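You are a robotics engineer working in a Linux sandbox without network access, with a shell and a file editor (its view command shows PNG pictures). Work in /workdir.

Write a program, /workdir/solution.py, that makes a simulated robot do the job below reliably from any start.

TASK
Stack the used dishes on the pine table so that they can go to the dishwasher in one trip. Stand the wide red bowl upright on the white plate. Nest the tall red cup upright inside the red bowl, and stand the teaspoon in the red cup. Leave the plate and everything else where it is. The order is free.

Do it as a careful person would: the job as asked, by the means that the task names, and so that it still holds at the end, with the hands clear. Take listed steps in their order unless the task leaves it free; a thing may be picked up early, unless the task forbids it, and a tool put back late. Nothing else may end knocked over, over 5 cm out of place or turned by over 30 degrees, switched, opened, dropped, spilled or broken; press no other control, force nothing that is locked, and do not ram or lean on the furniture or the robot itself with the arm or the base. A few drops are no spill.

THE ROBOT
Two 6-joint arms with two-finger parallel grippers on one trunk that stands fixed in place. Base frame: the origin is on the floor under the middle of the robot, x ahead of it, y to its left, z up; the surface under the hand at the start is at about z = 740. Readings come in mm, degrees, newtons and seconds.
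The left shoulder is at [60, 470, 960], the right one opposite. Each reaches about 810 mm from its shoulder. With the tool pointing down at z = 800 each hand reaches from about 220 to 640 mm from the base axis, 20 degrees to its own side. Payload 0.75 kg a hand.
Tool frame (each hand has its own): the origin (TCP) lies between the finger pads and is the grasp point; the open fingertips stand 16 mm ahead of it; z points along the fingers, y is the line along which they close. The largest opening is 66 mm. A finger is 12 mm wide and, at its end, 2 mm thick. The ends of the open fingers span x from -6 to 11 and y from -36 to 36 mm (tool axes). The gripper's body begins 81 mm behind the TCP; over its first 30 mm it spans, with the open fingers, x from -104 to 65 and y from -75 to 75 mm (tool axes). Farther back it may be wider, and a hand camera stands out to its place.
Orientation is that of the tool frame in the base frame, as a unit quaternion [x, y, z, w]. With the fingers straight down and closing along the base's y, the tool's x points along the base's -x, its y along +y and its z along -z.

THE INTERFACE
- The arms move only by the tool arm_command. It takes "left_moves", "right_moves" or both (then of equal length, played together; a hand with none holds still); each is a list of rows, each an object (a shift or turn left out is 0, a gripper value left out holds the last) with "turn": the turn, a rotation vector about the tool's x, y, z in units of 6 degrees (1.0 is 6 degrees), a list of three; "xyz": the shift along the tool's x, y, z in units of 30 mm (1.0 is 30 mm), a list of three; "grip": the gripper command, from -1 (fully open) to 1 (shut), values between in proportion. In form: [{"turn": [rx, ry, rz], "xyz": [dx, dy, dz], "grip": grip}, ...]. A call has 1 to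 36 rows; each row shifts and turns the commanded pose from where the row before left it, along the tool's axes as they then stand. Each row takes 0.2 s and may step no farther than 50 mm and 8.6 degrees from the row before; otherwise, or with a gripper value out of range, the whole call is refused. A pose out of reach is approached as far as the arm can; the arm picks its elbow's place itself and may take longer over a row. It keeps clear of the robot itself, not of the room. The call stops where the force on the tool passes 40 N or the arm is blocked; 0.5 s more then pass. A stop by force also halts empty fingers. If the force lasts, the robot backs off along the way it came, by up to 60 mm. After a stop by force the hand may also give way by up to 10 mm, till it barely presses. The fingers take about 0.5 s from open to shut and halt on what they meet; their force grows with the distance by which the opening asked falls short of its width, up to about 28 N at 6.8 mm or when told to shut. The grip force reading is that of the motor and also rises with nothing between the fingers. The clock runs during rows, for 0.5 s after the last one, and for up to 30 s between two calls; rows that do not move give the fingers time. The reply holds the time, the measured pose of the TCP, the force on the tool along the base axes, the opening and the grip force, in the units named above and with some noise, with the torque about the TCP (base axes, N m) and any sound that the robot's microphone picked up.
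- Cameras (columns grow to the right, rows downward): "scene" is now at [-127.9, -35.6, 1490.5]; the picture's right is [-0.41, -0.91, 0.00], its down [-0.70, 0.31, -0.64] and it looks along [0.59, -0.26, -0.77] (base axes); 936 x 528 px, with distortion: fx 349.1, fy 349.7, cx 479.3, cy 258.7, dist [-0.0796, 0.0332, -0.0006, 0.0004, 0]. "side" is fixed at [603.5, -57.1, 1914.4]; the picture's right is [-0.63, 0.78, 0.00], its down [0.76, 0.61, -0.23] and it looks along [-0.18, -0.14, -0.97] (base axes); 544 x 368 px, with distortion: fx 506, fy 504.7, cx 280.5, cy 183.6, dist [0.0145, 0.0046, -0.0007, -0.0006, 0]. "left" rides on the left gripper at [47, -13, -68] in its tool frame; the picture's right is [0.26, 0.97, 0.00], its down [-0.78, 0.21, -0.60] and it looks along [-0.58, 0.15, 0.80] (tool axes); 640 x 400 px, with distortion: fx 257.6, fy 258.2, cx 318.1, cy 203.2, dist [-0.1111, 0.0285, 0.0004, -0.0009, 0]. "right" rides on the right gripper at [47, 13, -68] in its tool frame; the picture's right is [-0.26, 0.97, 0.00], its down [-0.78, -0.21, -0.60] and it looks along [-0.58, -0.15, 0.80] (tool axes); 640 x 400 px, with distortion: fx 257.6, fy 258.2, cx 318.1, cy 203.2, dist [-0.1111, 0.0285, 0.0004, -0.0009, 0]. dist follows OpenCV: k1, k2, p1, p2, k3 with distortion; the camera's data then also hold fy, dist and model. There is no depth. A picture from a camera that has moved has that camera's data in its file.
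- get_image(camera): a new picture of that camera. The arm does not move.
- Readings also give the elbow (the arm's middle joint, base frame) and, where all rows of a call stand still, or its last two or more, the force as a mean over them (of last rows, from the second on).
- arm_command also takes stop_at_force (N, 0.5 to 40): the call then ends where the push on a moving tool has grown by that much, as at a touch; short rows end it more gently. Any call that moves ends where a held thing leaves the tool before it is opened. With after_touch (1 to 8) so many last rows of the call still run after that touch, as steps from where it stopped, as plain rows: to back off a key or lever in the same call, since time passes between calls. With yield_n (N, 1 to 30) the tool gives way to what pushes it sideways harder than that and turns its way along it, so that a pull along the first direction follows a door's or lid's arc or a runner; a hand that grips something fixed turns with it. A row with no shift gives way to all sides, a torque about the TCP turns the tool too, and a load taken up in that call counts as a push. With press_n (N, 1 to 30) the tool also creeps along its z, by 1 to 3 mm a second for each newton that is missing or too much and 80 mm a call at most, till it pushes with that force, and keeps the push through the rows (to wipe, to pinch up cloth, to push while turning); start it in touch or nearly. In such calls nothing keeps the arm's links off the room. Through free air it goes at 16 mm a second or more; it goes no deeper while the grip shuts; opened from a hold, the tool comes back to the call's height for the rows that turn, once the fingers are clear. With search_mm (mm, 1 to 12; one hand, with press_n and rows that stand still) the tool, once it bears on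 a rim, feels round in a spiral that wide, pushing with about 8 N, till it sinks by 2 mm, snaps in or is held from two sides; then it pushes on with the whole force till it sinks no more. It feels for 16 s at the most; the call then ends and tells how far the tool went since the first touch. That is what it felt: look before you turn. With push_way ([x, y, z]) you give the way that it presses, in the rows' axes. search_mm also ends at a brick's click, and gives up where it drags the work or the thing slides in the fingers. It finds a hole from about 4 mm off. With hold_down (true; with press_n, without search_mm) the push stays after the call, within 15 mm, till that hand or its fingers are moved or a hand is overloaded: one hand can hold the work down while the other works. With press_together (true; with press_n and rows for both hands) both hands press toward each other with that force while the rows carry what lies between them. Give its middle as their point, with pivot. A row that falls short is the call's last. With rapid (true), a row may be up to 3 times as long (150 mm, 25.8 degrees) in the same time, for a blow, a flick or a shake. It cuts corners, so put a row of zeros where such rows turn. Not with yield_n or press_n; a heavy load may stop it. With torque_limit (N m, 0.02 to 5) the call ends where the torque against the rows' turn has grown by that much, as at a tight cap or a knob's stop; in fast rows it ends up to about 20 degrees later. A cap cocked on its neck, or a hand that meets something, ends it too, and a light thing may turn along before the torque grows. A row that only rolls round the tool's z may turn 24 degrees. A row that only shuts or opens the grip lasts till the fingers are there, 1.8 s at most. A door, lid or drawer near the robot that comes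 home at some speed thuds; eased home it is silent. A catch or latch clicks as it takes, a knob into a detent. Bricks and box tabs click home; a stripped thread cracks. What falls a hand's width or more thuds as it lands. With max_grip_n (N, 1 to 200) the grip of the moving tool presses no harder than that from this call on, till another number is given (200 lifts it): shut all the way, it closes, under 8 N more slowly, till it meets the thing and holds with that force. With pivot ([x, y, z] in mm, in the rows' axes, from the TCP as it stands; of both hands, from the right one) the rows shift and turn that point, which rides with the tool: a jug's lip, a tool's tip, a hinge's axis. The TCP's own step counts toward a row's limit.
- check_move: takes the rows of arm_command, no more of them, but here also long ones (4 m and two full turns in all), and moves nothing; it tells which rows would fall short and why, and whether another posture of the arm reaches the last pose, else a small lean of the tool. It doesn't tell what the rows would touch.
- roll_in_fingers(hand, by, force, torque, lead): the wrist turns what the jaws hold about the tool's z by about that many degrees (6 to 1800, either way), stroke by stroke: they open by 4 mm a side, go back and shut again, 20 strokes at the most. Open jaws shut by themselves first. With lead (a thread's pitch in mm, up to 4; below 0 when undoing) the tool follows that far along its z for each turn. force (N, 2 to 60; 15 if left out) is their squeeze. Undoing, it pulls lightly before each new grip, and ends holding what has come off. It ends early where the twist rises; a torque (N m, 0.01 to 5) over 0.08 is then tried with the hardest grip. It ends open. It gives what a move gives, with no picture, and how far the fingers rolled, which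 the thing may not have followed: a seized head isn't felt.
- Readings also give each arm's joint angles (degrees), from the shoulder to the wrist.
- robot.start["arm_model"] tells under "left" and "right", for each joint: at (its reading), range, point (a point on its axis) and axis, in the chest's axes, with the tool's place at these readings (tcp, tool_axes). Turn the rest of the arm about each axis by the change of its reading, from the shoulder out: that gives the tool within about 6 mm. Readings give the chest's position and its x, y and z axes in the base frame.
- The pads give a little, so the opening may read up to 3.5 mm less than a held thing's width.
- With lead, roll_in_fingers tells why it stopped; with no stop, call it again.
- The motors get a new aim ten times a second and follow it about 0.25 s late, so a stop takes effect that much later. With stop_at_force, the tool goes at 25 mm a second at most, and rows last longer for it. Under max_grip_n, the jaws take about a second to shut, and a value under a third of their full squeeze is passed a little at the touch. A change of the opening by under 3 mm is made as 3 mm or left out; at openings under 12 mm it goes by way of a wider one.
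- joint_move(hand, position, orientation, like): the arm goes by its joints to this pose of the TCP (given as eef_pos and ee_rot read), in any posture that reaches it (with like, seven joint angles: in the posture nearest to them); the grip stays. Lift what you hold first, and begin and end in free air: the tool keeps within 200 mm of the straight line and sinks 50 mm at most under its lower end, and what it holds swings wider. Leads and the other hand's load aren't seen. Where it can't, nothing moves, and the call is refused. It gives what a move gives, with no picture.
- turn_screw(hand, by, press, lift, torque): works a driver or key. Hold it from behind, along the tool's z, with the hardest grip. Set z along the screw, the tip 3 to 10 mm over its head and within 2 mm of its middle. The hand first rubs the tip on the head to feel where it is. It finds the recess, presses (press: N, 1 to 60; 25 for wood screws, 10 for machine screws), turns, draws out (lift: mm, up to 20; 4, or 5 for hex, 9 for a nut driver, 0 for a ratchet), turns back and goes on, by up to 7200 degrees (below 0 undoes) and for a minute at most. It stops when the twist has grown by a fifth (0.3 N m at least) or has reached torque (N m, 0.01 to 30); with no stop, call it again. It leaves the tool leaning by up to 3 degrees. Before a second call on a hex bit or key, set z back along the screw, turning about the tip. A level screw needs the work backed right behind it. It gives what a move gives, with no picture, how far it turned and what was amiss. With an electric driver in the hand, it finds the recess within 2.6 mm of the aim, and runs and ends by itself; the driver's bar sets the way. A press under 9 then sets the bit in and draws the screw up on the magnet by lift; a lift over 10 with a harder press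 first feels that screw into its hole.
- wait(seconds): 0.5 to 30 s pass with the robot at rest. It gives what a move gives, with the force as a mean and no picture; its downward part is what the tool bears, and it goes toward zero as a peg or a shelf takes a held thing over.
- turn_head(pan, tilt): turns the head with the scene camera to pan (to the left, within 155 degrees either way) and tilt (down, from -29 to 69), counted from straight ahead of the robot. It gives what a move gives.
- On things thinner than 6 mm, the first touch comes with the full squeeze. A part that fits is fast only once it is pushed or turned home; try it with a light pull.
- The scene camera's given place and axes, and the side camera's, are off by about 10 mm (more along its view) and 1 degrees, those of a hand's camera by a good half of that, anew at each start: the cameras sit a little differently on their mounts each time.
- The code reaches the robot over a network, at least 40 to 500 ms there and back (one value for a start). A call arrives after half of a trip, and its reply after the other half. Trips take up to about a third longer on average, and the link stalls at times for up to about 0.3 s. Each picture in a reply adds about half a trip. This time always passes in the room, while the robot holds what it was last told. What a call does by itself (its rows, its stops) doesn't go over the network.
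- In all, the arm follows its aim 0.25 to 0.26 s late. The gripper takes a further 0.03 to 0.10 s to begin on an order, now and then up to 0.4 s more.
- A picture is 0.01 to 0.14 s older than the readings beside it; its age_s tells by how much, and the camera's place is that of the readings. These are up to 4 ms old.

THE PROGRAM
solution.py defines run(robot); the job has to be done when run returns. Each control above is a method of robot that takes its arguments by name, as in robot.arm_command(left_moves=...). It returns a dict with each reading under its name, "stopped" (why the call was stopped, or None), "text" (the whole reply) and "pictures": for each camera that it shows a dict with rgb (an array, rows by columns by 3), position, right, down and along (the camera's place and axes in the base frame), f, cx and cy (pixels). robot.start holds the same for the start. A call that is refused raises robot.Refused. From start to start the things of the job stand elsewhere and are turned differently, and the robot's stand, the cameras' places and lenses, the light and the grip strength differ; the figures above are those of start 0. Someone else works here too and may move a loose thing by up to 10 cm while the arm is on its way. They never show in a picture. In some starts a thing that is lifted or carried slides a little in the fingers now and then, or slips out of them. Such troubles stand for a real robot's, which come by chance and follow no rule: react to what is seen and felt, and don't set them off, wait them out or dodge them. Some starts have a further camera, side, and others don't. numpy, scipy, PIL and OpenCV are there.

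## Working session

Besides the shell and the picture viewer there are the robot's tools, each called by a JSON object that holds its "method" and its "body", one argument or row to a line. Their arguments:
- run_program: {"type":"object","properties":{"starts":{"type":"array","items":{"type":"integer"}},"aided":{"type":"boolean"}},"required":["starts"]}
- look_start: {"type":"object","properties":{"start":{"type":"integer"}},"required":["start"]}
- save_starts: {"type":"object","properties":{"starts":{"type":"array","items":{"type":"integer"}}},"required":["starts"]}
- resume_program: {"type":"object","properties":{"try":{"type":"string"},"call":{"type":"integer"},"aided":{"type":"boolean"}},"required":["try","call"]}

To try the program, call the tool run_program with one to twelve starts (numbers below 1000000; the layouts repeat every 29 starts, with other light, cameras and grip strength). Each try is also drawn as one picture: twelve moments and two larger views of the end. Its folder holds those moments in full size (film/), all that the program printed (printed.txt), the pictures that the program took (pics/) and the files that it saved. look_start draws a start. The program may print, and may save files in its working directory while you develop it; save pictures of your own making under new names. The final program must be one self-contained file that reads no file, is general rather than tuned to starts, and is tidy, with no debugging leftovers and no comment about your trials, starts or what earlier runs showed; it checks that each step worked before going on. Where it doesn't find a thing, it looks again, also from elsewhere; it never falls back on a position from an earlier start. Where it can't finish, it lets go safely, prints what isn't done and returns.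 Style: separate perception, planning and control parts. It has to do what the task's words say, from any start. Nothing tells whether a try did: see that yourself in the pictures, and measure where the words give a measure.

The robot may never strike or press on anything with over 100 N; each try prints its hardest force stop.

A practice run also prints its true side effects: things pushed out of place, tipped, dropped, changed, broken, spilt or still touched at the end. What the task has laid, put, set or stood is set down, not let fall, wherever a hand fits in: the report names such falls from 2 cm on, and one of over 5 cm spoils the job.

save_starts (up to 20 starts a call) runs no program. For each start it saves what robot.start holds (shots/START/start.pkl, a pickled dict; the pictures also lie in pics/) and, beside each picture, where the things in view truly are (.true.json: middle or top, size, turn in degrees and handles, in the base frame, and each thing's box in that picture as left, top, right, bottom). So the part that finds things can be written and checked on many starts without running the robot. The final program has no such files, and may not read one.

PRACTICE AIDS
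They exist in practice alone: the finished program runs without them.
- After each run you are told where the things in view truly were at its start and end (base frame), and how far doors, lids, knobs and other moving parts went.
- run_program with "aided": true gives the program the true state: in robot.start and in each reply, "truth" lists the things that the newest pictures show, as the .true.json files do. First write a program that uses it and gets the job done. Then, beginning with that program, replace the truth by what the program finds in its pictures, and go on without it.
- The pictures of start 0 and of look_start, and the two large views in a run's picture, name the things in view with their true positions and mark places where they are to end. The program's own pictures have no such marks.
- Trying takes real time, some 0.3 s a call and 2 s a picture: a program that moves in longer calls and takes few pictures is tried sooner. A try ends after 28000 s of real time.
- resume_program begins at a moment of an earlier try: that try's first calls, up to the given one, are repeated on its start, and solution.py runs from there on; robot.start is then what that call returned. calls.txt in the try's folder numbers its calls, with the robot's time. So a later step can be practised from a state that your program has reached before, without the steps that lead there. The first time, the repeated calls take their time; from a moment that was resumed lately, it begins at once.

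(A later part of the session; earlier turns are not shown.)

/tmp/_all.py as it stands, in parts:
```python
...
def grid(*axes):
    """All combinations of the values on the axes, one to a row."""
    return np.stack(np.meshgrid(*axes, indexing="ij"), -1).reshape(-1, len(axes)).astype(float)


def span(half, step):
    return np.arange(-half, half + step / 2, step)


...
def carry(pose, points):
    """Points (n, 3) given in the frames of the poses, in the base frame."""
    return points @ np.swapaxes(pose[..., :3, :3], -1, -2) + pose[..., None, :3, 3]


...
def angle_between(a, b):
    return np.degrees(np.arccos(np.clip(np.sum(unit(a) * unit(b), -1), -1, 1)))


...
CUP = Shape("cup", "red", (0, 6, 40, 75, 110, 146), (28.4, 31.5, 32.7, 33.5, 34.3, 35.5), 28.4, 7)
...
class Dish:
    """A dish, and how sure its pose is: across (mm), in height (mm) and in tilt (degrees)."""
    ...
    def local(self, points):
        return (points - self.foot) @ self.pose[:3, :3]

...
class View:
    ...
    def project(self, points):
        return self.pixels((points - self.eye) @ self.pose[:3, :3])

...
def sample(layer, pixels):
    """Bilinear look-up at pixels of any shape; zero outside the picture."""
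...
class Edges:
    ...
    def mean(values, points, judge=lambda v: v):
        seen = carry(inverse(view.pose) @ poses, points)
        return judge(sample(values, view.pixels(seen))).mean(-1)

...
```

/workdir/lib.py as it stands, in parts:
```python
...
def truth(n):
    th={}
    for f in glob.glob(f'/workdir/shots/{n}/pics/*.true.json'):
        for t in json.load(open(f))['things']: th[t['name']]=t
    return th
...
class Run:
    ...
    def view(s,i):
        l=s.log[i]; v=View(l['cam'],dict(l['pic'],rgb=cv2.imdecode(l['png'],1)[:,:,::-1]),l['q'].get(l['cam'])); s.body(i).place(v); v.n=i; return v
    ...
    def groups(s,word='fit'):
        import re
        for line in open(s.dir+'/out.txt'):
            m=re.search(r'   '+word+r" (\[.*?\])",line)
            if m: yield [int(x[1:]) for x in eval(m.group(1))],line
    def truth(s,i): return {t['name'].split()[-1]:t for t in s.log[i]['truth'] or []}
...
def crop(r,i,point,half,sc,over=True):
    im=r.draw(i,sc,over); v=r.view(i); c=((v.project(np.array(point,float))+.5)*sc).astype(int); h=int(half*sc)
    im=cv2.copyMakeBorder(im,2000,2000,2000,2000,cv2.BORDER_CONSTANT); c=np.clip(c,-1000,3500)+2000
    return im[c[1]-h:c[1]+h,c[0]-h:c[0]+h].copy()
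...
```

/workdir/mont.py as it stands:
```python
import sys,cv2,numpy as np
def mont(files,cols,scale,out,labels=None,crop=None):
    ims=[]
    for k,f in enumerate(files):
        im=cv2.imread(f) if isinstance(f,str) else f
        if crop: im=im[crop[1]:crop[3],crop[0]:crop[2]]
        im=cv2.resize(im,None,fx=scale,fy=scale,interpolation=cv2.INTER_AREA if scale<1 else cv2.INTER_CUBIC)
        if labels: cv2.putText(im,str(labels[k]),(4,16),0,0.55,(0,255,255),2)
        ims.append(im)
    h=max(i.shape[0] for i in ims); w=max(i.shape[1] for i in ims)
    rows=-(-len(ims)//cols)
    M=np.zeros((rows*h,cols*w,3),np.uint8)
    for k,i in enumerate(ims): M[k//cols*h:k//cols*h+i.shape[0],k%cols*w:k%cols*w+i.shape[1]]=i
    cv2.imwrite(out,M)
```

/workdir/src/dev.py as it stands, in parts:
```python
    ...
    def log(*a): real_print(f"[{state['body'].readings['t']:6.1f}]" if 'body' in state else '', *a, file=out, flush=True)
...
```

```bash
cd /workdir && cat runs/015_start18/out.txt | cut -c1-260 | tail -75; cat t12.py
```

```text
[ 104.2]    right grip 0 -> 2.4 32.9 [ 475.9 -404.9  874.4] F [-13.6, -2.3, -0.3]
[ 105.2]       r pace10 at [ 474.7 -405.7  880.8] off [ -1.2  -0.8 -13.6] 1.4deg F [-4.5, 0.2, -9.1] w 2.4
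[ 106.2]       r pace10 at [ 475.4 -405.6  889. ] off [-0.5 -0.7 -5.3] 0.7deg F [0.3, 0.0, -9.4] w 2.4
[ 106.2] seat_dish cup
[ 106.2]    fit ['s33', 'l34', 'r35'] L  | cup [ 495.8 -435.1  756.8] t1.1 291/296 err[-4.1 -6.7  0.8] T1 | plate [ 318.1 -309.4  740.2] t0.3 105/131 err[-2.9 -4.4  0.2] T0 | bowl [ 318.2 -309.1  746.3] t0.2 256/297 err[-2.6 -4.2 -0.2] T0
[ 106.2] carry_dish
[ 112.0]       r pace20 at [ 296.7 -283.   999.6] off [ 0.6 -0.2  6.6] 0.7deg F [9.5, 6.3, 4.4] w 2.4
[ 112.0]    fit ['s36', 'l37', 'r38'] L  | cup [ 320.7 -308.8  867.3] t0.9 235/243 err[-2.5 -5.   1.3] T1 | plate [ 318.6 -309.6  740.2] t0.3 111/143 err[-2.4 -4.6  0.2] T0 | bowl [ 318.1 -309.1  746.8] t0.3 287/305 err[-2.7 -4.2  0.3] T0
[ 114.1]       r pace10 at [ 294.1 -283.3 1002.1] off [-1.7  0.   2.2] 0.2deg F [1.9, 2.6, -5.2] w 2.4
[ 116.6]       r pace10 at [ 298.9 -281.4  933.4] off [ 3.2  2.  12.9] 1.9deg F [1.0, 0.6, 6.2] w 2.4
[ 117.6]       r pace10 at [ 296.5 -282.5  922.6] off [0.7 0.8 2.2] 0.4deg F [1.7, 1.8, 6.1] w 2.4
[ 118.5]       r pace10 at [ 296.1 -282.8  920.2] off [ 0.3  0.5 -0.2] 0.3deg F [1.8, 0.4, 6.9] w 2.4
[ 118.5]    fit ['s39', 'l40', 'r41'] L  | cup [ 318.3 -307.8  787.7] t0.2 218/233 err[-2.6 -4.1  0.7] T0 | plate [ 318.5 -309.5  740.3] t0.3 102/135 err[-2.5 -4.5  0.3] T0 | bowl [ 317.8 -308.8  747. ] t0.3 237/262 err[-3.  -4.   0.5] T0
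[ 118.5] set_dish_down
[ 122.1]    touch [ 295.9 -283.   912. ] [2.0, 1.1, 6.2] tips 896.0
[ 122.1]    fit ['s42', 'l43', 'r44'] L  | cup [ 318.2 -308.3  779.4] t0.1 213/222 err[-2.8 -4.4  1.4] T0 | plate [ 318.5 -309.7  740.3] t0.3 101/132 err[-2.5 -4.7  0.3] T0 | bowl [ 317.9 -309.   747.1] t0.3 228/252 err[-2.9 -4.1  0.6] T0
[ 125.6]    touch [ 296.  -282.9  903.7] [2.4, 0.7, 6.9] tips 887.7
[ 125.6]    fit ['s45', 'l46', 'r47'] L  | cup [ 318.  -308.5  771.1] t0.2 205/212 err[-2.2 -4.4  1.1] T0 | plate [ 318.5 -309.7  740.3] t0.3 98/131 err[-2.5 -4.6  0.3] T0 | bowl [ 317.6 -309.   747.2] t0.3 228/252 err[-3.2 -4.   0.7] T0
[ 128.7]    right grip 36.0 -> 36.4 0.1 [ 295.4 -283.3  902.3] F [-2.8, -2.0, -0.3]
[ 130.7]       r pace10 at [ 292.7 -284.3  955.9] off [-1.8 -1.8 -6.4] 1.6deg F [-0.7, 0.0, -9.8] w 36.4
[ 130.7] withdraw
[ 132.8]       r pace36 at [ 315.  -430.2 1084.5] off [-1.5  1.9 -4.9] 1.3deg F [0.3, 1.5, -9.2] w 36.4
[ 135.1]    right grip 66.0 -> 66.1 0.0 [ 315.  -432.1 1085.2] F [-2.7, -0.8, -2.5]
[ 138.9]       l pace36 at [ 327.4  428.2 1092.4] off [ 2.  -1.2 -1.8] 0.6deg F [10.9, -0.1, 3.4] w 66.1
[ 138.9] survey
[ 138.9] other_views
[ 138.9]    fit ['s48', 'l49', 'r50'] L  | plate [ 318.8 -309.3  740.3] t0.3 132/144 err[-2.3 -4.2  0.3] T0 | bowl [ 318.1 -308.5  746.7] t0.5 256/289 err[-2.7 -3.8  0.2] T0 | cup [ 317.9 -309.6  767.1] t0.9 321/325 err[-2.7 -4.6  1.1] T0
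[ 138.9] locate_spoon
[ 138.9] other_views
[ 138.9]    spoon ['s48', 'l49', 'r50'] 1.31 [364.7  41.3 747. ] yaw 40 z 742 err[ 1.7 -4.7  0. ] T(42.0, 0, [740.0, 754.0])
[ 138.9] move_spoon
[ 138.9] watch
[ 144.0]       l pace36 at [ 269.1   38.7 1105.2] off [ 2.   3.9 -6.3] 0.9deg F [-6.9, 11.2, -5.0] w 66.1
[ 144.0] take_spoon
[ 149.5]       r pace36 at [320.   2. 809.] off [ 1.7 -0.4  6.4] 0.8deg F [1.8, 2.2, 3.1] w 66.1
[ 149.5]    spoon ['r51'] 0.68 [367.7  40.3 747. ] yaw 41 z 742 err[ 4.7 -5.7  0. ] T(42.0, 0, [740.0, 754.0])
[ 150.8]    right grip 40 -> 39.9 0.1 [318.    0.7 804.8] F [-0.3, -4.2, 4.3]
[ 152.2]       r pace10 at [319.8  -1.2 772.4] off [-2.3 -1.8  0.7] 0.1deg F [-3.9, -6.4, 5.6] w 39.9
[ 153.0]       r pace10 at [321.5  -0.8 771.2] off [-0.6 -1.4 -0.5] 0.2deg F [-5.3, -10.8, 7.4] w 39.9
[ 153.0]    spoon ['r52'] 0.50 [368.2  41.3 747. ] yaw 42 z 742 err[ 5.2 -4.7  0. ] T(42.0, 0, [740.0, 754.0])
[ 154.3]    right grip 26.0 -> 25.9 0.1 [321.6  -0.1 771. ] F [-4.9, -8.9, 6.6]
[ 155.1]       r pace10 at [323.3  -0.5 764.9] off [ 0.  -1.3 -0.8] 0.6deg F [-5.9, -9.7, 6.8] w 25.9
[ 157.4]    touch [323.4   2.2 758.7] [-3.4, -7.4, 6.9] tips 740.9
[ 158.4]       r pace4 at [323.4   2.2 758.7] off [ 0.1  1.4 -3.8] 0.5deg F [0.7, 4.0, -2.1] w 25.9
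[ 159.4]    right grip 0 -> 8.0 32.6 [324.2   1.7 758.6] F [-0.2, 4.1, -1.2]
[ 161.2]       r pace10 at [324.4  -1.2 787.5] off [  0.2  -2.8 -16.1] 1.6deg F [3.5, 9.7, -9.6] w 8.0
[ 161.2] stand_spoon
[ 161.2] carry_spoon
[ 170.5]       r pace20 at [ 318.6 -301.8 1073.8] off [ 2.4  1.3 -0.3] 0.7deg F [5.7, 11.0, 4.1] w 8.0
[ 170.5]    fit ['s53', 'l54', 'r55'] L  | plate [ 318.7 -309.6  740.4] t0.3 107/131 err[-2.3 -4.5  0.4] T0 | bowl [ 318.  -309.1  746.5] t0.3 191/229 err[-2.7 -4.1 -0. ] T0 | cup [ 317.4 -309.2  766.9] t0.8 247/258 err[-3.2 -4.3  0.9] T0
[ 170.5]    held ['s53', 'l54'] 0.51 [ 323.9 -316.7 1014.2] yaw -79 z 944 err[-2.1 -5.7 -0.8] T(-80.0, 93, [945.0, 1086.0]) change [0.1 5.  1.5] hold [17.  -0.   1.8]
[ 173.8]       r pace10 at [ 317.3 -302.4 1067.4] off [ 1.3  1.  -5. ] 1.7deg F [3.0, 9.0, -0.9] w 8.0
[ 174.7]       r pace10 at [ 316.  -303.6 1071.8] off [-0.  -0.1 -0.7] 0.4deg F [3.3, 6.7, -2.4] w 8.0
[ 178.3]       r pace10 at [ 316.4 -301.4  940.8] off [0.4 2.  8.3] 1.8deg F [1.3, 3.2, 5.9] w 8.0
[ 179.2]       r pace10 at [ 316.  -303.7  934. ] off [-0.  -0.3  1.5] 0.6deg F [2.1, 3.5, 6.8] w 8.0
[ 181.0]       r pace4 at [ 316.6 -303.5  914.5] off [ 0.6 -0.1  2. ] 0.8deg F [1.5, 2.8, 6.3] w 8.0
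[ 181.8]       r pace10 at [ 316.3 -303.9  911.6] off [ 0.3 -0.5 -0.9] 0.2deg F [0.3, -0.7, 4.3] w 8.0
[ 183.6]    right grip 16.0 -> 16.1 0.1 [ 316.3 -303.9  911.6] F [-1.5, -2.0, -1.3]
[ 185.2]       r pace10 at [ 315.6 -305.8  949.9] off [ -0.7  -1.9 -11.7] 2.1deg F [-0.6, -1.8, -10.0] w 16.1
[ 185.2] withdraw
[ 188.3]       r pace36 at [ 317.5 -432.7 1083.2] off [ 1.1 -0.6 -6.3] 1.6deg F [-0.7, 1.4, -8.7] w 16.1
[ 191.2]    right grip 66.0 -> 66.1 0.0 [ 316.9 -432.9 1086.1] F [3.3, -1.6, 2.4]
[ 194.3]       l pace36 at [ 328.3  424.3 1089.7] off [ 3.1 -4.8 -4.3] 0.7deg F [11.4, 0.7, 5.1] w 66.1
[ 194.3] survey
[ 194.3] other_views
[ 194.3]    fit ['s56', 'l57', 'r58'] L  | plate [ 318.8 -309.5  740.3] t0.3 128/137 err[-2.2 -4.5  0.3] T0 | bowl [ 318.2 -308.6  746.7] t0.6 258/282 err[-2.6 -4.   0.2] T0 | cup [ 318.1 -309.6  766.6] t0.4 312/326 err[-2.  -5.1 -0.4] T0
[ 194.3] locate_spoon
[ 194.3] spoon_stands
[ 198.9]       r pace36 at [ 302.3 -304.4 1051.8] off [-3.  -4.6 -2. ] 0.8deg F [-8.5, -8.6, -5.6] w 66.1
[ 198.9]    fit ['s59', 'r60'] L  | plate [ 318.9 -309.7  740.4] t0.3 124/140 err[-2.1 -4.7  0.4] T0 | bowl [ 317.9 -309.2  746.3] t0.8 183/231 err[-2.5 -4.3 -0.2] T0 | cup [ 318.7 -309.3  765.4] t0.3 232/238 err[-1.4 -5.1 -1.6] T0
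[ 202.5]       r pace36 at [ 318.1 -433.4 1087. ] off [ 1.9 -1.3 -2.4] 0.8deg F [12.0, 0.1, 5.0] w 66.1
[ 202.5]    within ['r60'] 0.60 off axis 4
[ 202.5] withdraw
[ 202.5] PRINT Done: the bowl is on the plate, the cup in the bowl and the spoon in the cup.
[ 202.5] real time 490 pictures 61
from lib import *
ims=[]
for n,idx in (('013_start6',[73,74]),('013_start6',[83,84]),('013_start4',[120,121]),('013_start4',[125,126]),('013_start7',[59,60]),('013_start7',[64,65])):
    r=Run(n); vs=[r.view(i) for i in idx]; rig=r.rig(idx[0])
    last={SH[a]:Dish(SH[a],T,(30,5,5) if a!='plate' else (30,.3,.1)) for a,T in r.log[idx[0]-1]['dishes']}
    f=find_dishes(rig,vs,last); print([ (s.name,d.foot,round(d.tilt,1)) for s,d in f.items()])
    t0=time.time(); P,sc=spoon_within(vs[1],f[CUP]); print(n,idx,sc,time.time()-t0)
    r.log[idx[1]].update(pose=vs[1].pose,spoon=P,dishes=[(s.name,d.pose) for s,d in f.items()]); ims.append(crop(r,idx[1],f[CUP].foot+100*Z,80,3))
mont(ims,3,1,'v/a.png')
for n,idx in (('013_start6',[55,56]),('013_start6',[58,59]),('013_start6',[61,62]),('013_start4',[105,106])):
    r=Run(n); vs=[r.view(i) for i in idx]
    for v in vs: v.pose=r.log[v.n]['pose']
    l=r.log[idx[0]]; t0=time.time(); g,sc=find_held_spoon(vs,l['tool'],l['grip']); P=l['tool']@inverse(g); t=r.truth(idx[1])['teaspoon']
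    print(n,idx,round(sc,2),carry(P,np.array([[70,0,7.]]))[0]-t['centre'],carry(P,spoon_points())[:,2].min()-t['foot_top_z'][0],time.time()-t0)
```

```bash
cd /workdir && grep -h "   within" runs/01[345]*/out.txt | wc -l; for d in runs/014* runs/015*; do grep -H -E "   (within|held)|grip 0 .*" $d/out.txt | grep -E "within|held" | sed 's/runs.//; s/.out.txt//' | cut -c1-200; done
```

```text
18
014_start10:[ 180.2]    held ['s53', 'r55'] 0.48 [ 295.1  -70.4 1031.3] yaw 83 z 963 err[-1.9 -2.4  9.3] T(83.0, 80, [952.0, 1092.0]) change [-179.6    3.1  -10.2] hold [27.8  0.5  4.9]
014_start10:[ 221.5]    within ['r66'] 0.72 off axis 6
014_start11:[ 180.2]    held ['s53', 'r55'] 0.45 [ 303.1    4.4 1001.3] yaw 175 z 932 err[1.1 2.4 1.3] T(172.0, 83, [930.0, 1071.0]) change [180.   -0.    3.9] hold [21.7 -0.5  3.6]
014_start11:[ 186.4]    held ['s56', 'r58'] 0.49 [ 298.8    4.3 1014.5] yaw -169 z 946 err[-0.2  1.3  1.5] T(-165.0, 80, [943.0, 1083.0]) change [179.9   0.    7.1] hold [22.1 -0.   5.1]
014_start11:[ 229.0]    within ['l69'] 0.61 off axis 9
014_start12:[ 251.7]    held ['s63', 'l64'] 0.58 [ 330.7 -296.  1008.9] yaw 118 z 939 err[ 1.7 -2.   1.9] T(119.0, 81, [937.0, 1077.0]) change [0.  4.5 0. ] hold [18.4 -1.5  1.5]
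014_start12:[ 258.0]    held ['s66', 'l67'] 0.78 [ 325.5 -286.6 1008.3] yaw 124 z 940 err[ 1.5 -2.6  3.3] T(123.0, 76, [935.0, 1075.0]) change [-0.  -0.5  0.5] hold [21.1 -1.5  1.5]
014_start12:[ 297.7]    within ['r79'] 0.67 off axis 10
014_start7:[ 206.0]    held ['s58', 'l59'] 0.55 [ 322.4 -123.7 1013.1] yaw -93 z 943 err[-4.6  2.3 15.1] T(-127.0, 89, [928.0, 1068.0]) change [179.9   0.   -6.3] hold [29.1 -0.5  4.7]
014_start8:[ 179.6]    held ['s55', 'r57'] 0.51 [ 370.5  -27.1 1023.3] yaw 99 z 954 err[6.5 6.9 4.3] T(99.0, 83, [949.0, 1089.0]) change [-0.   3.5 -1. ] hold [23.3  0.5  5.3]
014_start8:[ 214.6]    within ['r68'] 0.67 off axis 7
015_start14:[ 203.4]    held ['s58', 'r60'] 0.45 [ 329.7   50.7 1008.6] yaw -135 z 938 err[3.7 1.7 2.6] T(121.0, 89, [936.0, 1076.0]) change [0. 2. 0.] hold [18.4 -1.5  0.3]
015_start14:[ 243.3]    within ['l65'] 0.51 off axis 10
015_start15:[ 304.6]    held ['s89', 'l90'] 0.43 [ 345.9 -330.5 1019.5] yaw -69 z 950 err[ 2.9 -3.5  0.5] T(-78.0, 93, [949.0, 1090.0]) change [0.1 7.  1. ] hold [20.  -0.6 -0.9]
015_start15:[ 339.2]    within ['r96'] 0.52 off axis 8
015_start17:[ 161.3]    held ['s56', 'r58'] 0.57 [ 339.8 -221.6 1027.8] yaw -60 z 966 err[  6.8 -10.6   6.8] T(-47.0, 101, [951.0, 1091.0]) change [-86.8  18.   25.7] hold [18.8  1.1  3. ]
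015_start18:[ 170.5]    held ['s53', 'l54'] 0.51 [ 323.9 -316.7 1014.2] yaw -79 z 944 err[-2.1 -5.7 -0.8] T(-80.0, 93, [945.0, 1086.0]) change [0.1 5.  1.5] hold [17.  -0.   1.8]
015_start18:[ 202.5]    within ['r60'] 0.60 off axis 4
015_start19:[ 211.2]    held ['s58', 'r60'] 0.51 [ 332.7 -118.1  994.9] yaw -132 z 925 err[4.7 3.9 0.9] T(180.0, 90, [923.0, 1064.0]) change [0.  3.5 0. ] hold [19.1  0.  -0.4]
015_start19:[ 216.7]    held ['s61', 'r63'] 0.55 [ 333.  -115.6 1018.4] yaw -96 z 948 err[5.  2.4 1.4] T(-115.0, 92, [947.0, 1087.0]) change [ 0.  -0.5  0. ] hold [19.5  0.5  1.9]
015_start19:[ 255.0]    within ['r68'] 0.36 off axis 7
015_start19:[ 266.1]    within ['l70'] 0.53 off axis 12
015_start21:[ 177.2]    held ['s60', 'r62'] 0.55 [ 311.3  -91.9 1019.2] yaw 30 z 949 err[ 3.3 -2.9  1.2] T(-142.0, 92, [948.0, 1088.0]) change [-179.8    3.1   -7.1] hold [19.2 -0.1  6.7]
015_start21:[ 211.9]    within ['r67'] 0.34 off axis 9
015_start21:[ 222.6]    within ['l69'] 0.49 off axis 8
015_start24:[ 193.1]    held ['s58', 'r60'] 0.52 [ 329.6 -211.3 1020.2] yaw -62 z 950 err[-1.4  0.7  2.2] T(-34.0, 91, [948.0, 1088.0]) change [0.  1.5 0.5] hold [17.  -0.   2.2]
015_start24:[ 229.2]    within ['r65'] 0.39 off axis 10
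015_start24:[ 240.4]    within ['l67'] 0.76 off axis 27
015_start25:[ 201.9]    held ['s58', 'r60'] 0.50 [ 311.6 -136.5 1020.3] yaw -100 z 951 err[1.6 3.5 3.3] T(-113.0, 94, [947.0, 1088.0]) change [0.  7.5 0. ] hold [20.4  0.  -1.2]
015_start25:[ 240.6]    within ['r65'] 0.43 off axis 8
015_start25:[ 251.6]    within ['l67'] 0.57 off axis 15
015_start26:[ 204.9]    held ['s55', 'l56'] 0.55 [ 436.   -20.7 1005.1] yaw -109 z 936 err[ 1.  -5.7 -2.9] T(-119.0, 96, [937.0, 1079.0]) change [-0.2 -4.5  6. ] hold [16.4  0.   2.6]
015_start26:[ 210.3]    held ['s58', 'l59'] 0.37 [ 441.3  -22.7 1021.2] yaw 26 z 951 err[ 0.3 -8.7 -4.8] T(24.0, 89, [956.0, 1096.0]) change [-90.2  -1.6  -1.6] hold [16.6  0.   4.1]
015_start26:[ 245.5]    within ['r65'] 0.58 off axis 9
015_start27:[ 150.1]    held ['s53', 'l54'] 0.33 [ 320.9 -197.5 1025.3] yaw -70 z 957 err[ 1.9 -5.5 -5.7] T(-50.0, 96, [961.0, 1101.0]) change [ 0.6 10.5  6.5] hold [14.   0.   2.1]
015_start27:[ 154.7]    held ['s56', 'l57'] 0.41 [ 321.1 -181.8 1014. ] yaw 7 z 944 err[ 4.1  0.2 -7. ] T(75.0, 87, [950.0, 1092.0]) change [-0. -0. -6.] hold [14.6 -0.   1.3]
015_start27:[ 157.9]    held ['s59', 'l60'] 0.45 [ 314.8 -182.2 1019.5] yaw -58 z 949 err[ 0.8  2.8 -2.5] T(151.0, 87, [952.0, 1092.0]) change [0.  0.5 0.5] hold [18.9 -0.1 -2.8]
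015_start27:[ 188.7]    within ['r66'] 0.51 off axis 10
015_start9:[ 358.3]    held ['s93', 'r95'] 0.60 [ 327.4 -167.4 1039.7] yaw -50 z 970 err[-2.6  3.6 -0.3] T(-52.0, 93, [970.0, 1110.0]) change [0.  3.5 0. ] hold [17.2  0.5  1.8]
015_start9:[ 363.8]    held ['s96', 'r98'] 0.68 [ 323.5 -175.4 1022.1] yaw -56 z 952 err[-2.5  1.6  0.1] T(-48.0, 91, [952.0, 1092.0]) change [ 0. -0.  0.] hold [16.5  0.   3. ]
015_start9:[ 396.8]    within ['r103'] 0.51 off axis 8
```

```bash
cd /workdir && cat > t18.py <<'E'
from lib import *
ims=[];lab=[]
for d in sorted(glob.glob('runs/01[45]*')):
    n=d.split('/')[1]; r=Run(n)
    for idx,line in r.groups('within'):
        i=idx[0]; cup=dict(r.log[i]['dishes'])['cup']
        ims.append(crop(r,i,cup[:3,3]+100*Z,65,2,over=False)); lab.append(n[1:3]+n[9:]+' '+line.split(']')[2][:6]+line.split()[-1])
    del r
mont(ims,6,1,'v/a.png',lab)
E
python3 t18.py
```

```text
(no output)
```

View /workdir/v/a.png

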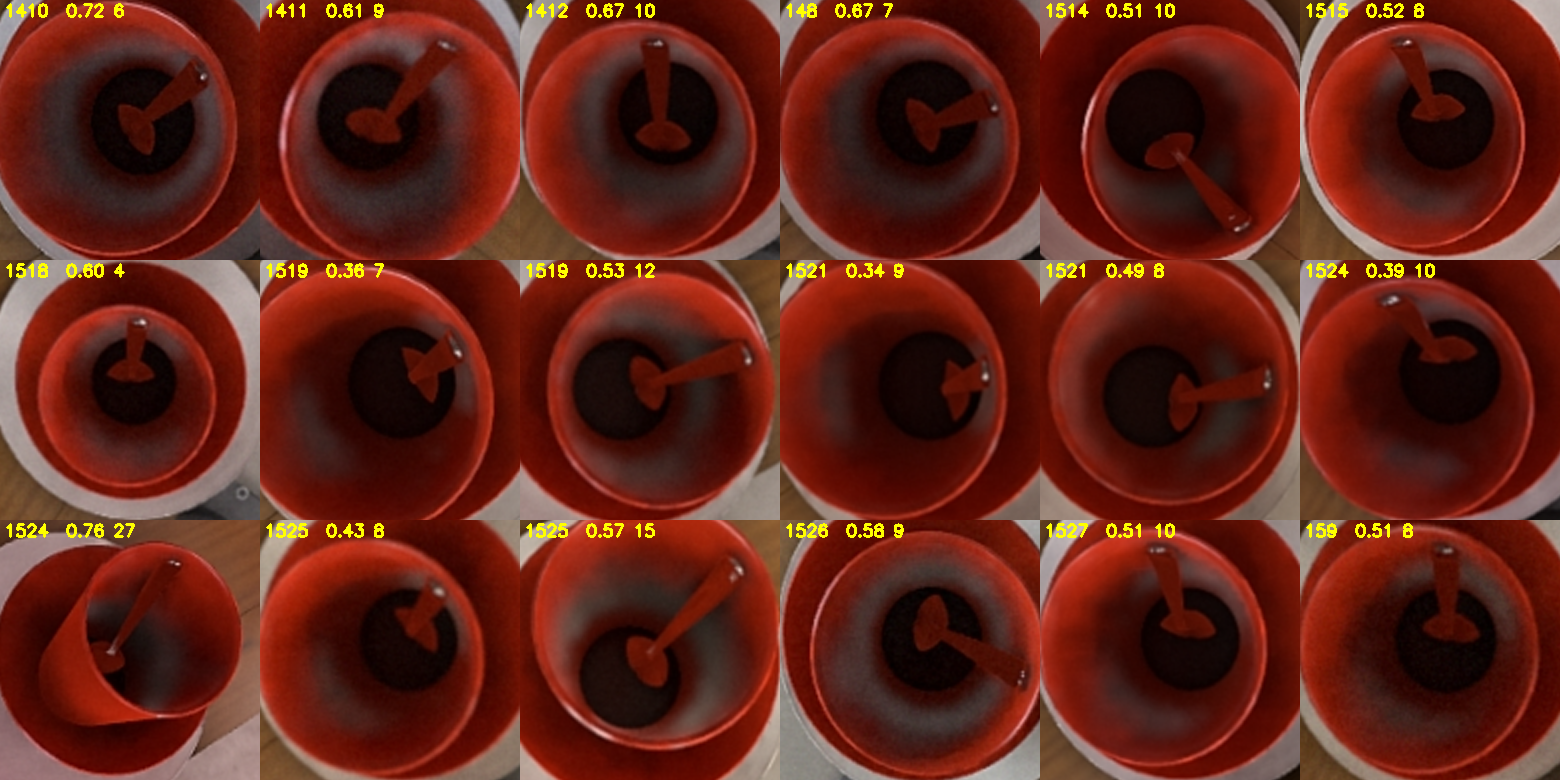

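```bash
cd /workdir && cat > t19.py <<'E'
from lib import *
def cover(view, cup):
    floor = grid(span(CUP.floor_radius, 2), span(CUP.floor_radius, 2), [CUP.floor_height])
    floor = floor[np.hypot(*floor[:, :2].T) < CUP.floor_radius - 5]
    eye=cup.local(view.eye)
    # where the sight line crosses the mouth
    mouth = floor + (eye - floor) * ((CUP.height - floor[:, 2]) / (eye[2] - floor[:, 2]))[:, None]
    vis = np.hypot(*mouth[:, :2].T) < CUP.rim - 6
    px=view.project(carry(cup.pose, floor[vis]))
    if vis.sum()<20: return None
    red = sample(view.image[...,0], px)
    dark=np.percentile(red,25)
    return vis.mean(), dark, np.percentile(red,90), np.mean(red > 1.6*dark+8)
for d in sorted(glob.glob('runs/01[345]*')):
    n=d.split('/')[1]; r=Run(n)
    for i,l in enumerate(r.log):
        if l['cam']=='scene' or 'dishes' not in l or 'cup' not in dict(l['dishes']): continue
        cup=Dish(CUP,dict(l['dishes'])['cup']); eye=l['pose'][:3,3]
        a=angle_between(eye-cup.foot-146*Z,Z)
        if a>30: continue
        v=r.view(i); v.pose=l['pose']; t=r.truth(i).get('teaspoon')
        inside=t is not None and np.linalg.norm(np.array(t['centre'])-cup.foot-75*Z)<40
        c=cover(v,cup)
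        if c: print(n,i,'IN ' if inside else 'out' if t else '?  ',f'a{a:.0f} d{np.linalg.norm(eye-cup.foot):.0f} vis{c[0]:.2f} dark{c[1]:.0f} hi{c[2]:.0f} cover{c[3]:.2f}')
E
python3 t19.py | sort -k3,3 -s | awk '{printf "%s   %s", $0, (NR%2?"| ":"\n")}'
```

```text
013_start6 66 IN  a20 d244 vis1.00 dark31 hi48 cover0.06   | 013_start6 69 IN  a26 d224 vis1.00 dark28 hi39 cover0.05   
014_start10 57 IN  a10 d242 vis1.00 dark38 hi74 cover0.17   | 014_start10 60 IN  a13 d223 vis1.00 dark28 hi75 cover0.24   
014_start10 66 IN  a6 d301 vis1.00 dark13 hi71 cover0.36   | 014_start11 60 IN  a16 d240 vis1.00 dark32 hi49 cover0.03   
014_start11 63 IN  a18 d219 vis1.00 dark35 hi52 cover0.02   | 014_start11 69 IN  a9 d297 vis1.00 dark17 hi85 cover0.34   
014_start12 71 IN  a12 d239 vis1.00 dark34 hi38 cover0.03   | 014_start12 74 IN  a16 d220 vis1.00 dark36 hi41 cover0.03   
014_start12 79 IN  a10 d307 vis1.00 dark15 hi74 cover0.43   | 014_start8 59 IN  a10 d252 vis1.00 dark39 hi76 cover0.16   
014_start8 62 IN  a12 d230 vis1.00 dark36 hi72 cover0.16   | 014_start8 68 IN  a7 d303 vis1.00 dark13 hi68 cover0.35   
015_start14 65 IN  a10 d308 vis1.00 dark18 hi71 cover0.19   | 015_start15 96 IN  a8 d320 vis1.00 dark17 hi82 cover0.26   
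015_start18 60 IN  a4 d363 vis1.00 dark15 hi81 cover0.28   | 015_start19 68 IN  a7 d289 vis1.00 dark18 hi82 cover0.23   
015_start19 70 IN  a12 d312 vis1.00 dark22 hi81 cover0.24   | 015_start21 67 IN  a9 d299 vis1.00 dark19 hi77 cover0.21   
015_start21 69 IN  a8 d304 vis1.00 dark20 hi75 cover0.21   | 015_start24 65 IN  a10 d301 vis1.00 dark15 hi74 cover0.24   
015_start24 67 IN  a27 d360 vis0.06 dark74 hi85 cover0.00   | 015_start25 65 IN  a8 d309 vis1.00 dark19 hi89 cover0.27   
015_start25 67 IN  a15 d299 vis1.00 dark28 hi98 cover0.27   | 015_start26 65 IN  a9 d309 vis1.00 dark13 hi75 cover0.36   
015_start27 66 IN  a10 d312 vis1.00 dark18 hi84 cover0.25   | 015_start9 103 IN  a8 d305 vis1.00 dark14 hi72 cover0.28   
013_start4 30 out a23 d281 vis0.48 dark16 hi20 cover0.00   | 013_start4 38 out a27 d218 vis0.17 dark24 hi39 cover0.00   
013_start4 53 out a25 d218 vis0.12 dark23 hi38 cover0.00   | 013_start4 107 out a2 d371 vis1.00 dark30 hi57 cover0.10   
013_start4 110 out a3 d383 vis1.00 dark32 hi56 cover0.08   | 013_start6 30 out a24 d273 vis0.49 dark17 hi23 cover0.00   
013_start6 57 out a4 d377 vis1.00 dark30 hi42 cover0.00   | 013_start6 60 out a8 d379 vis1.00 dark19 hi60 cover0.13   
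013_start6 63 out a5 d382 vis1.00 dark32 hi41 cover0.00   | 014_start10 30 out a26 d264 vis0.40 dark18 hi24 cover0.00   
014_start10 54 out a4 d392 vis1.00 dark34 hi93 cover0.19   | 014_start11 54 out a5 d362 vis1.00 dark27 hi36 cover0.00   
014_start11 57 out a5 d374 vis1.00 dark30 hi46 cover0.00   | 014_start12 65 out a4 d381 vis1.00 dark31 hi33 cover0.00   
014_start12 68 out a4 d379 vis1.00 dark36 hi39 cover0.00   | 014_start7 60 out a3 d373 vis1.00 dark42 hi52 cover0.00   
014_start8 30 out a25 d274 vis0.44 dark11 hi16 cover0.00   | 014_start8 56 out a4 d391 vis1.00 dark32 hi50 cover0.03   
015_start14 59 out a8 d389 vis1.00 dark43 hi54 cover0.00   | 015_start15 30 out a24 d287 vis0.41 dark23 hi28 cover0.00   
015_start15 38 out a29 d230 vis0.67 dark24 hi39 cover0.00   | 015_start15 41 out a28 d231 vis0.66 dark30 hi48 cover0.00   
015_start15 44 out a28 d231 vis0.67 dark28 hi46 cover0.00   | 015_start15 53 out a28 d233 vis0.75 dark31 hi43 cover0.00   
015_start15 56 out a26 d231 vis0.79 dark27 hi46 cover0.00   | 015_start15 61 out a22 d280 vis0.56 dark24 hi28 cover0.00   
015_start15 91 out a9 d395 vis1.00 dark22 hi42 cover0.07   | 015_start17 30 out a22 d278 vis0.59 dark22 hi25 cover0.00   
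015_start17 57 out a12 d381 vis0.92 dark18 hi50 cover0.28   | 015_start18 30 out a30 d269 vis0.10 dark11 hi14 cover0.00   
015_start18 55 out a6 d385 vis1.00 dark31 hi46 cover0.00   | 015_start19 30 out a24 d266 vis0.51 dark19 hi23 cover0.00   
015_start19 59 out a6 d377 vis1.00 dark37 hi67 cover0.08   | 015_start19 62 out a7 d399 vis1.00 dark23 hi66 cover0.45   
015_start21 37 out a22 d271 vis0.67 dark19 hi23 cover0.00   | 015_start21 61 out a11 d386 vis0.97 dark24 hi57 cover0.43   
015_start24 30 out a24 d264 vis0.56 dark15 hi20 cover0.00   | 015_start24 59 out a11 d392 vis0.93 dark21 hi65 cover0.38   
015_start25 30 out a29 d278 vis0.12 dark24 hi29 cover0.00   | 015_start25 59 out a8 d387 vis1.00 dark28 hi69 cover0.30   
015_start26 30 out a12 d278 vis1.00 dark14 hi19 cover0.00   | 015_start26 32 out a23 d218 vis1.00 dark11 hi26 cover0.11   
015_start26 35 out a24 d216 vis1.00 dark13 hi18 cover0.00   | 015_start26 38 out a23 d217 vis1.00 dark14 hi19 cover0.00   
015_start26 41 out a24 d217 vis1.00 dark16 hi21 cover0.00   | 015_start26 44 out a25 d217 vis1.00 dark16 hi21 cover0.00   
015_start26 57 out a8 d381 vis1.00 dark35 hi39 cover0.00   | 015_start26 60 out a12 d392 vis0.92 dark34 hi38 cover0.00   
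015_start27 55 out a11 d396 vis0.86 dark59 hi69 cover0.00   | 015_start27 58 out a10 d389 vis0.93 dark41 hi43 cover0.00   
015_start27 61 out a9 d394 vis0.98 dark39 hi42 cover0.00   | 015_start9 9 out a22 d417 vis0.14 dark9 hi15 cover0.00   
015_start9 16 out a22 d416 vis0.17 dark11 hi15 cover0.00   | 015_start9 23 out a22 d416 vis0.16 dark11 hi16 cover0.00   
015_start9 30 out a22 d417 vis0.14 dark10 hi15 cover0.00   | 015_start9 37 out a22 d417 vis0.14 dark9 hi15 cover0.00   
015_start9 44 out a22 d418 vis0.14 dark8 hi13 cover0.00   | 015_start9 70 out a21 d272 vis0.69 dark17 hi23 cover0.00   
015_start9 94 out a23 d349 vis0.29 dark0 hi0 cover0.00   | 015_start9 97 out a24 d334 vis0.27 dark0 hi0 cover0.00   
```

```bash
cd /workdir && cat > t20.py <<'E'
from lib import *
ims=[];lab=[]
for n in ('015_start17','015_start27','015_start26','014_start7','014_start10','015_start15'):
    r=Run(n); idx,line=next(r.groups('held'))
    for i in idx:
        t=r.truth(i)['teaspoon']; v=r.view(i); half=100*v.focus[0]/np.linalg.norm(v.eye-t['centre'])
        a=crop(r,i,t['centre'],half,380/2/half,over=False); b=crop(r,i,t['centre'],half,380/2/half)
        ims+= [cv2.resize(a,(380,380)),cv2.resize(b,(380,380))]; lab+=[n[4:]+' '+v.camera,'']
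mont(ims,4,1,'v/a.png',lab)
E
python3 t20.py; python3 -c "
from PIL import Image; im=Image.open('/workdir/v/a.png'); print(im.size); im.crop((0,0,1520,1140)).save('/workdir/v/a1.png'); im.crop((0,1140,1520,2280)).save('/workdir/v/a2.png')"
```

```text
(1520, 2280)
```

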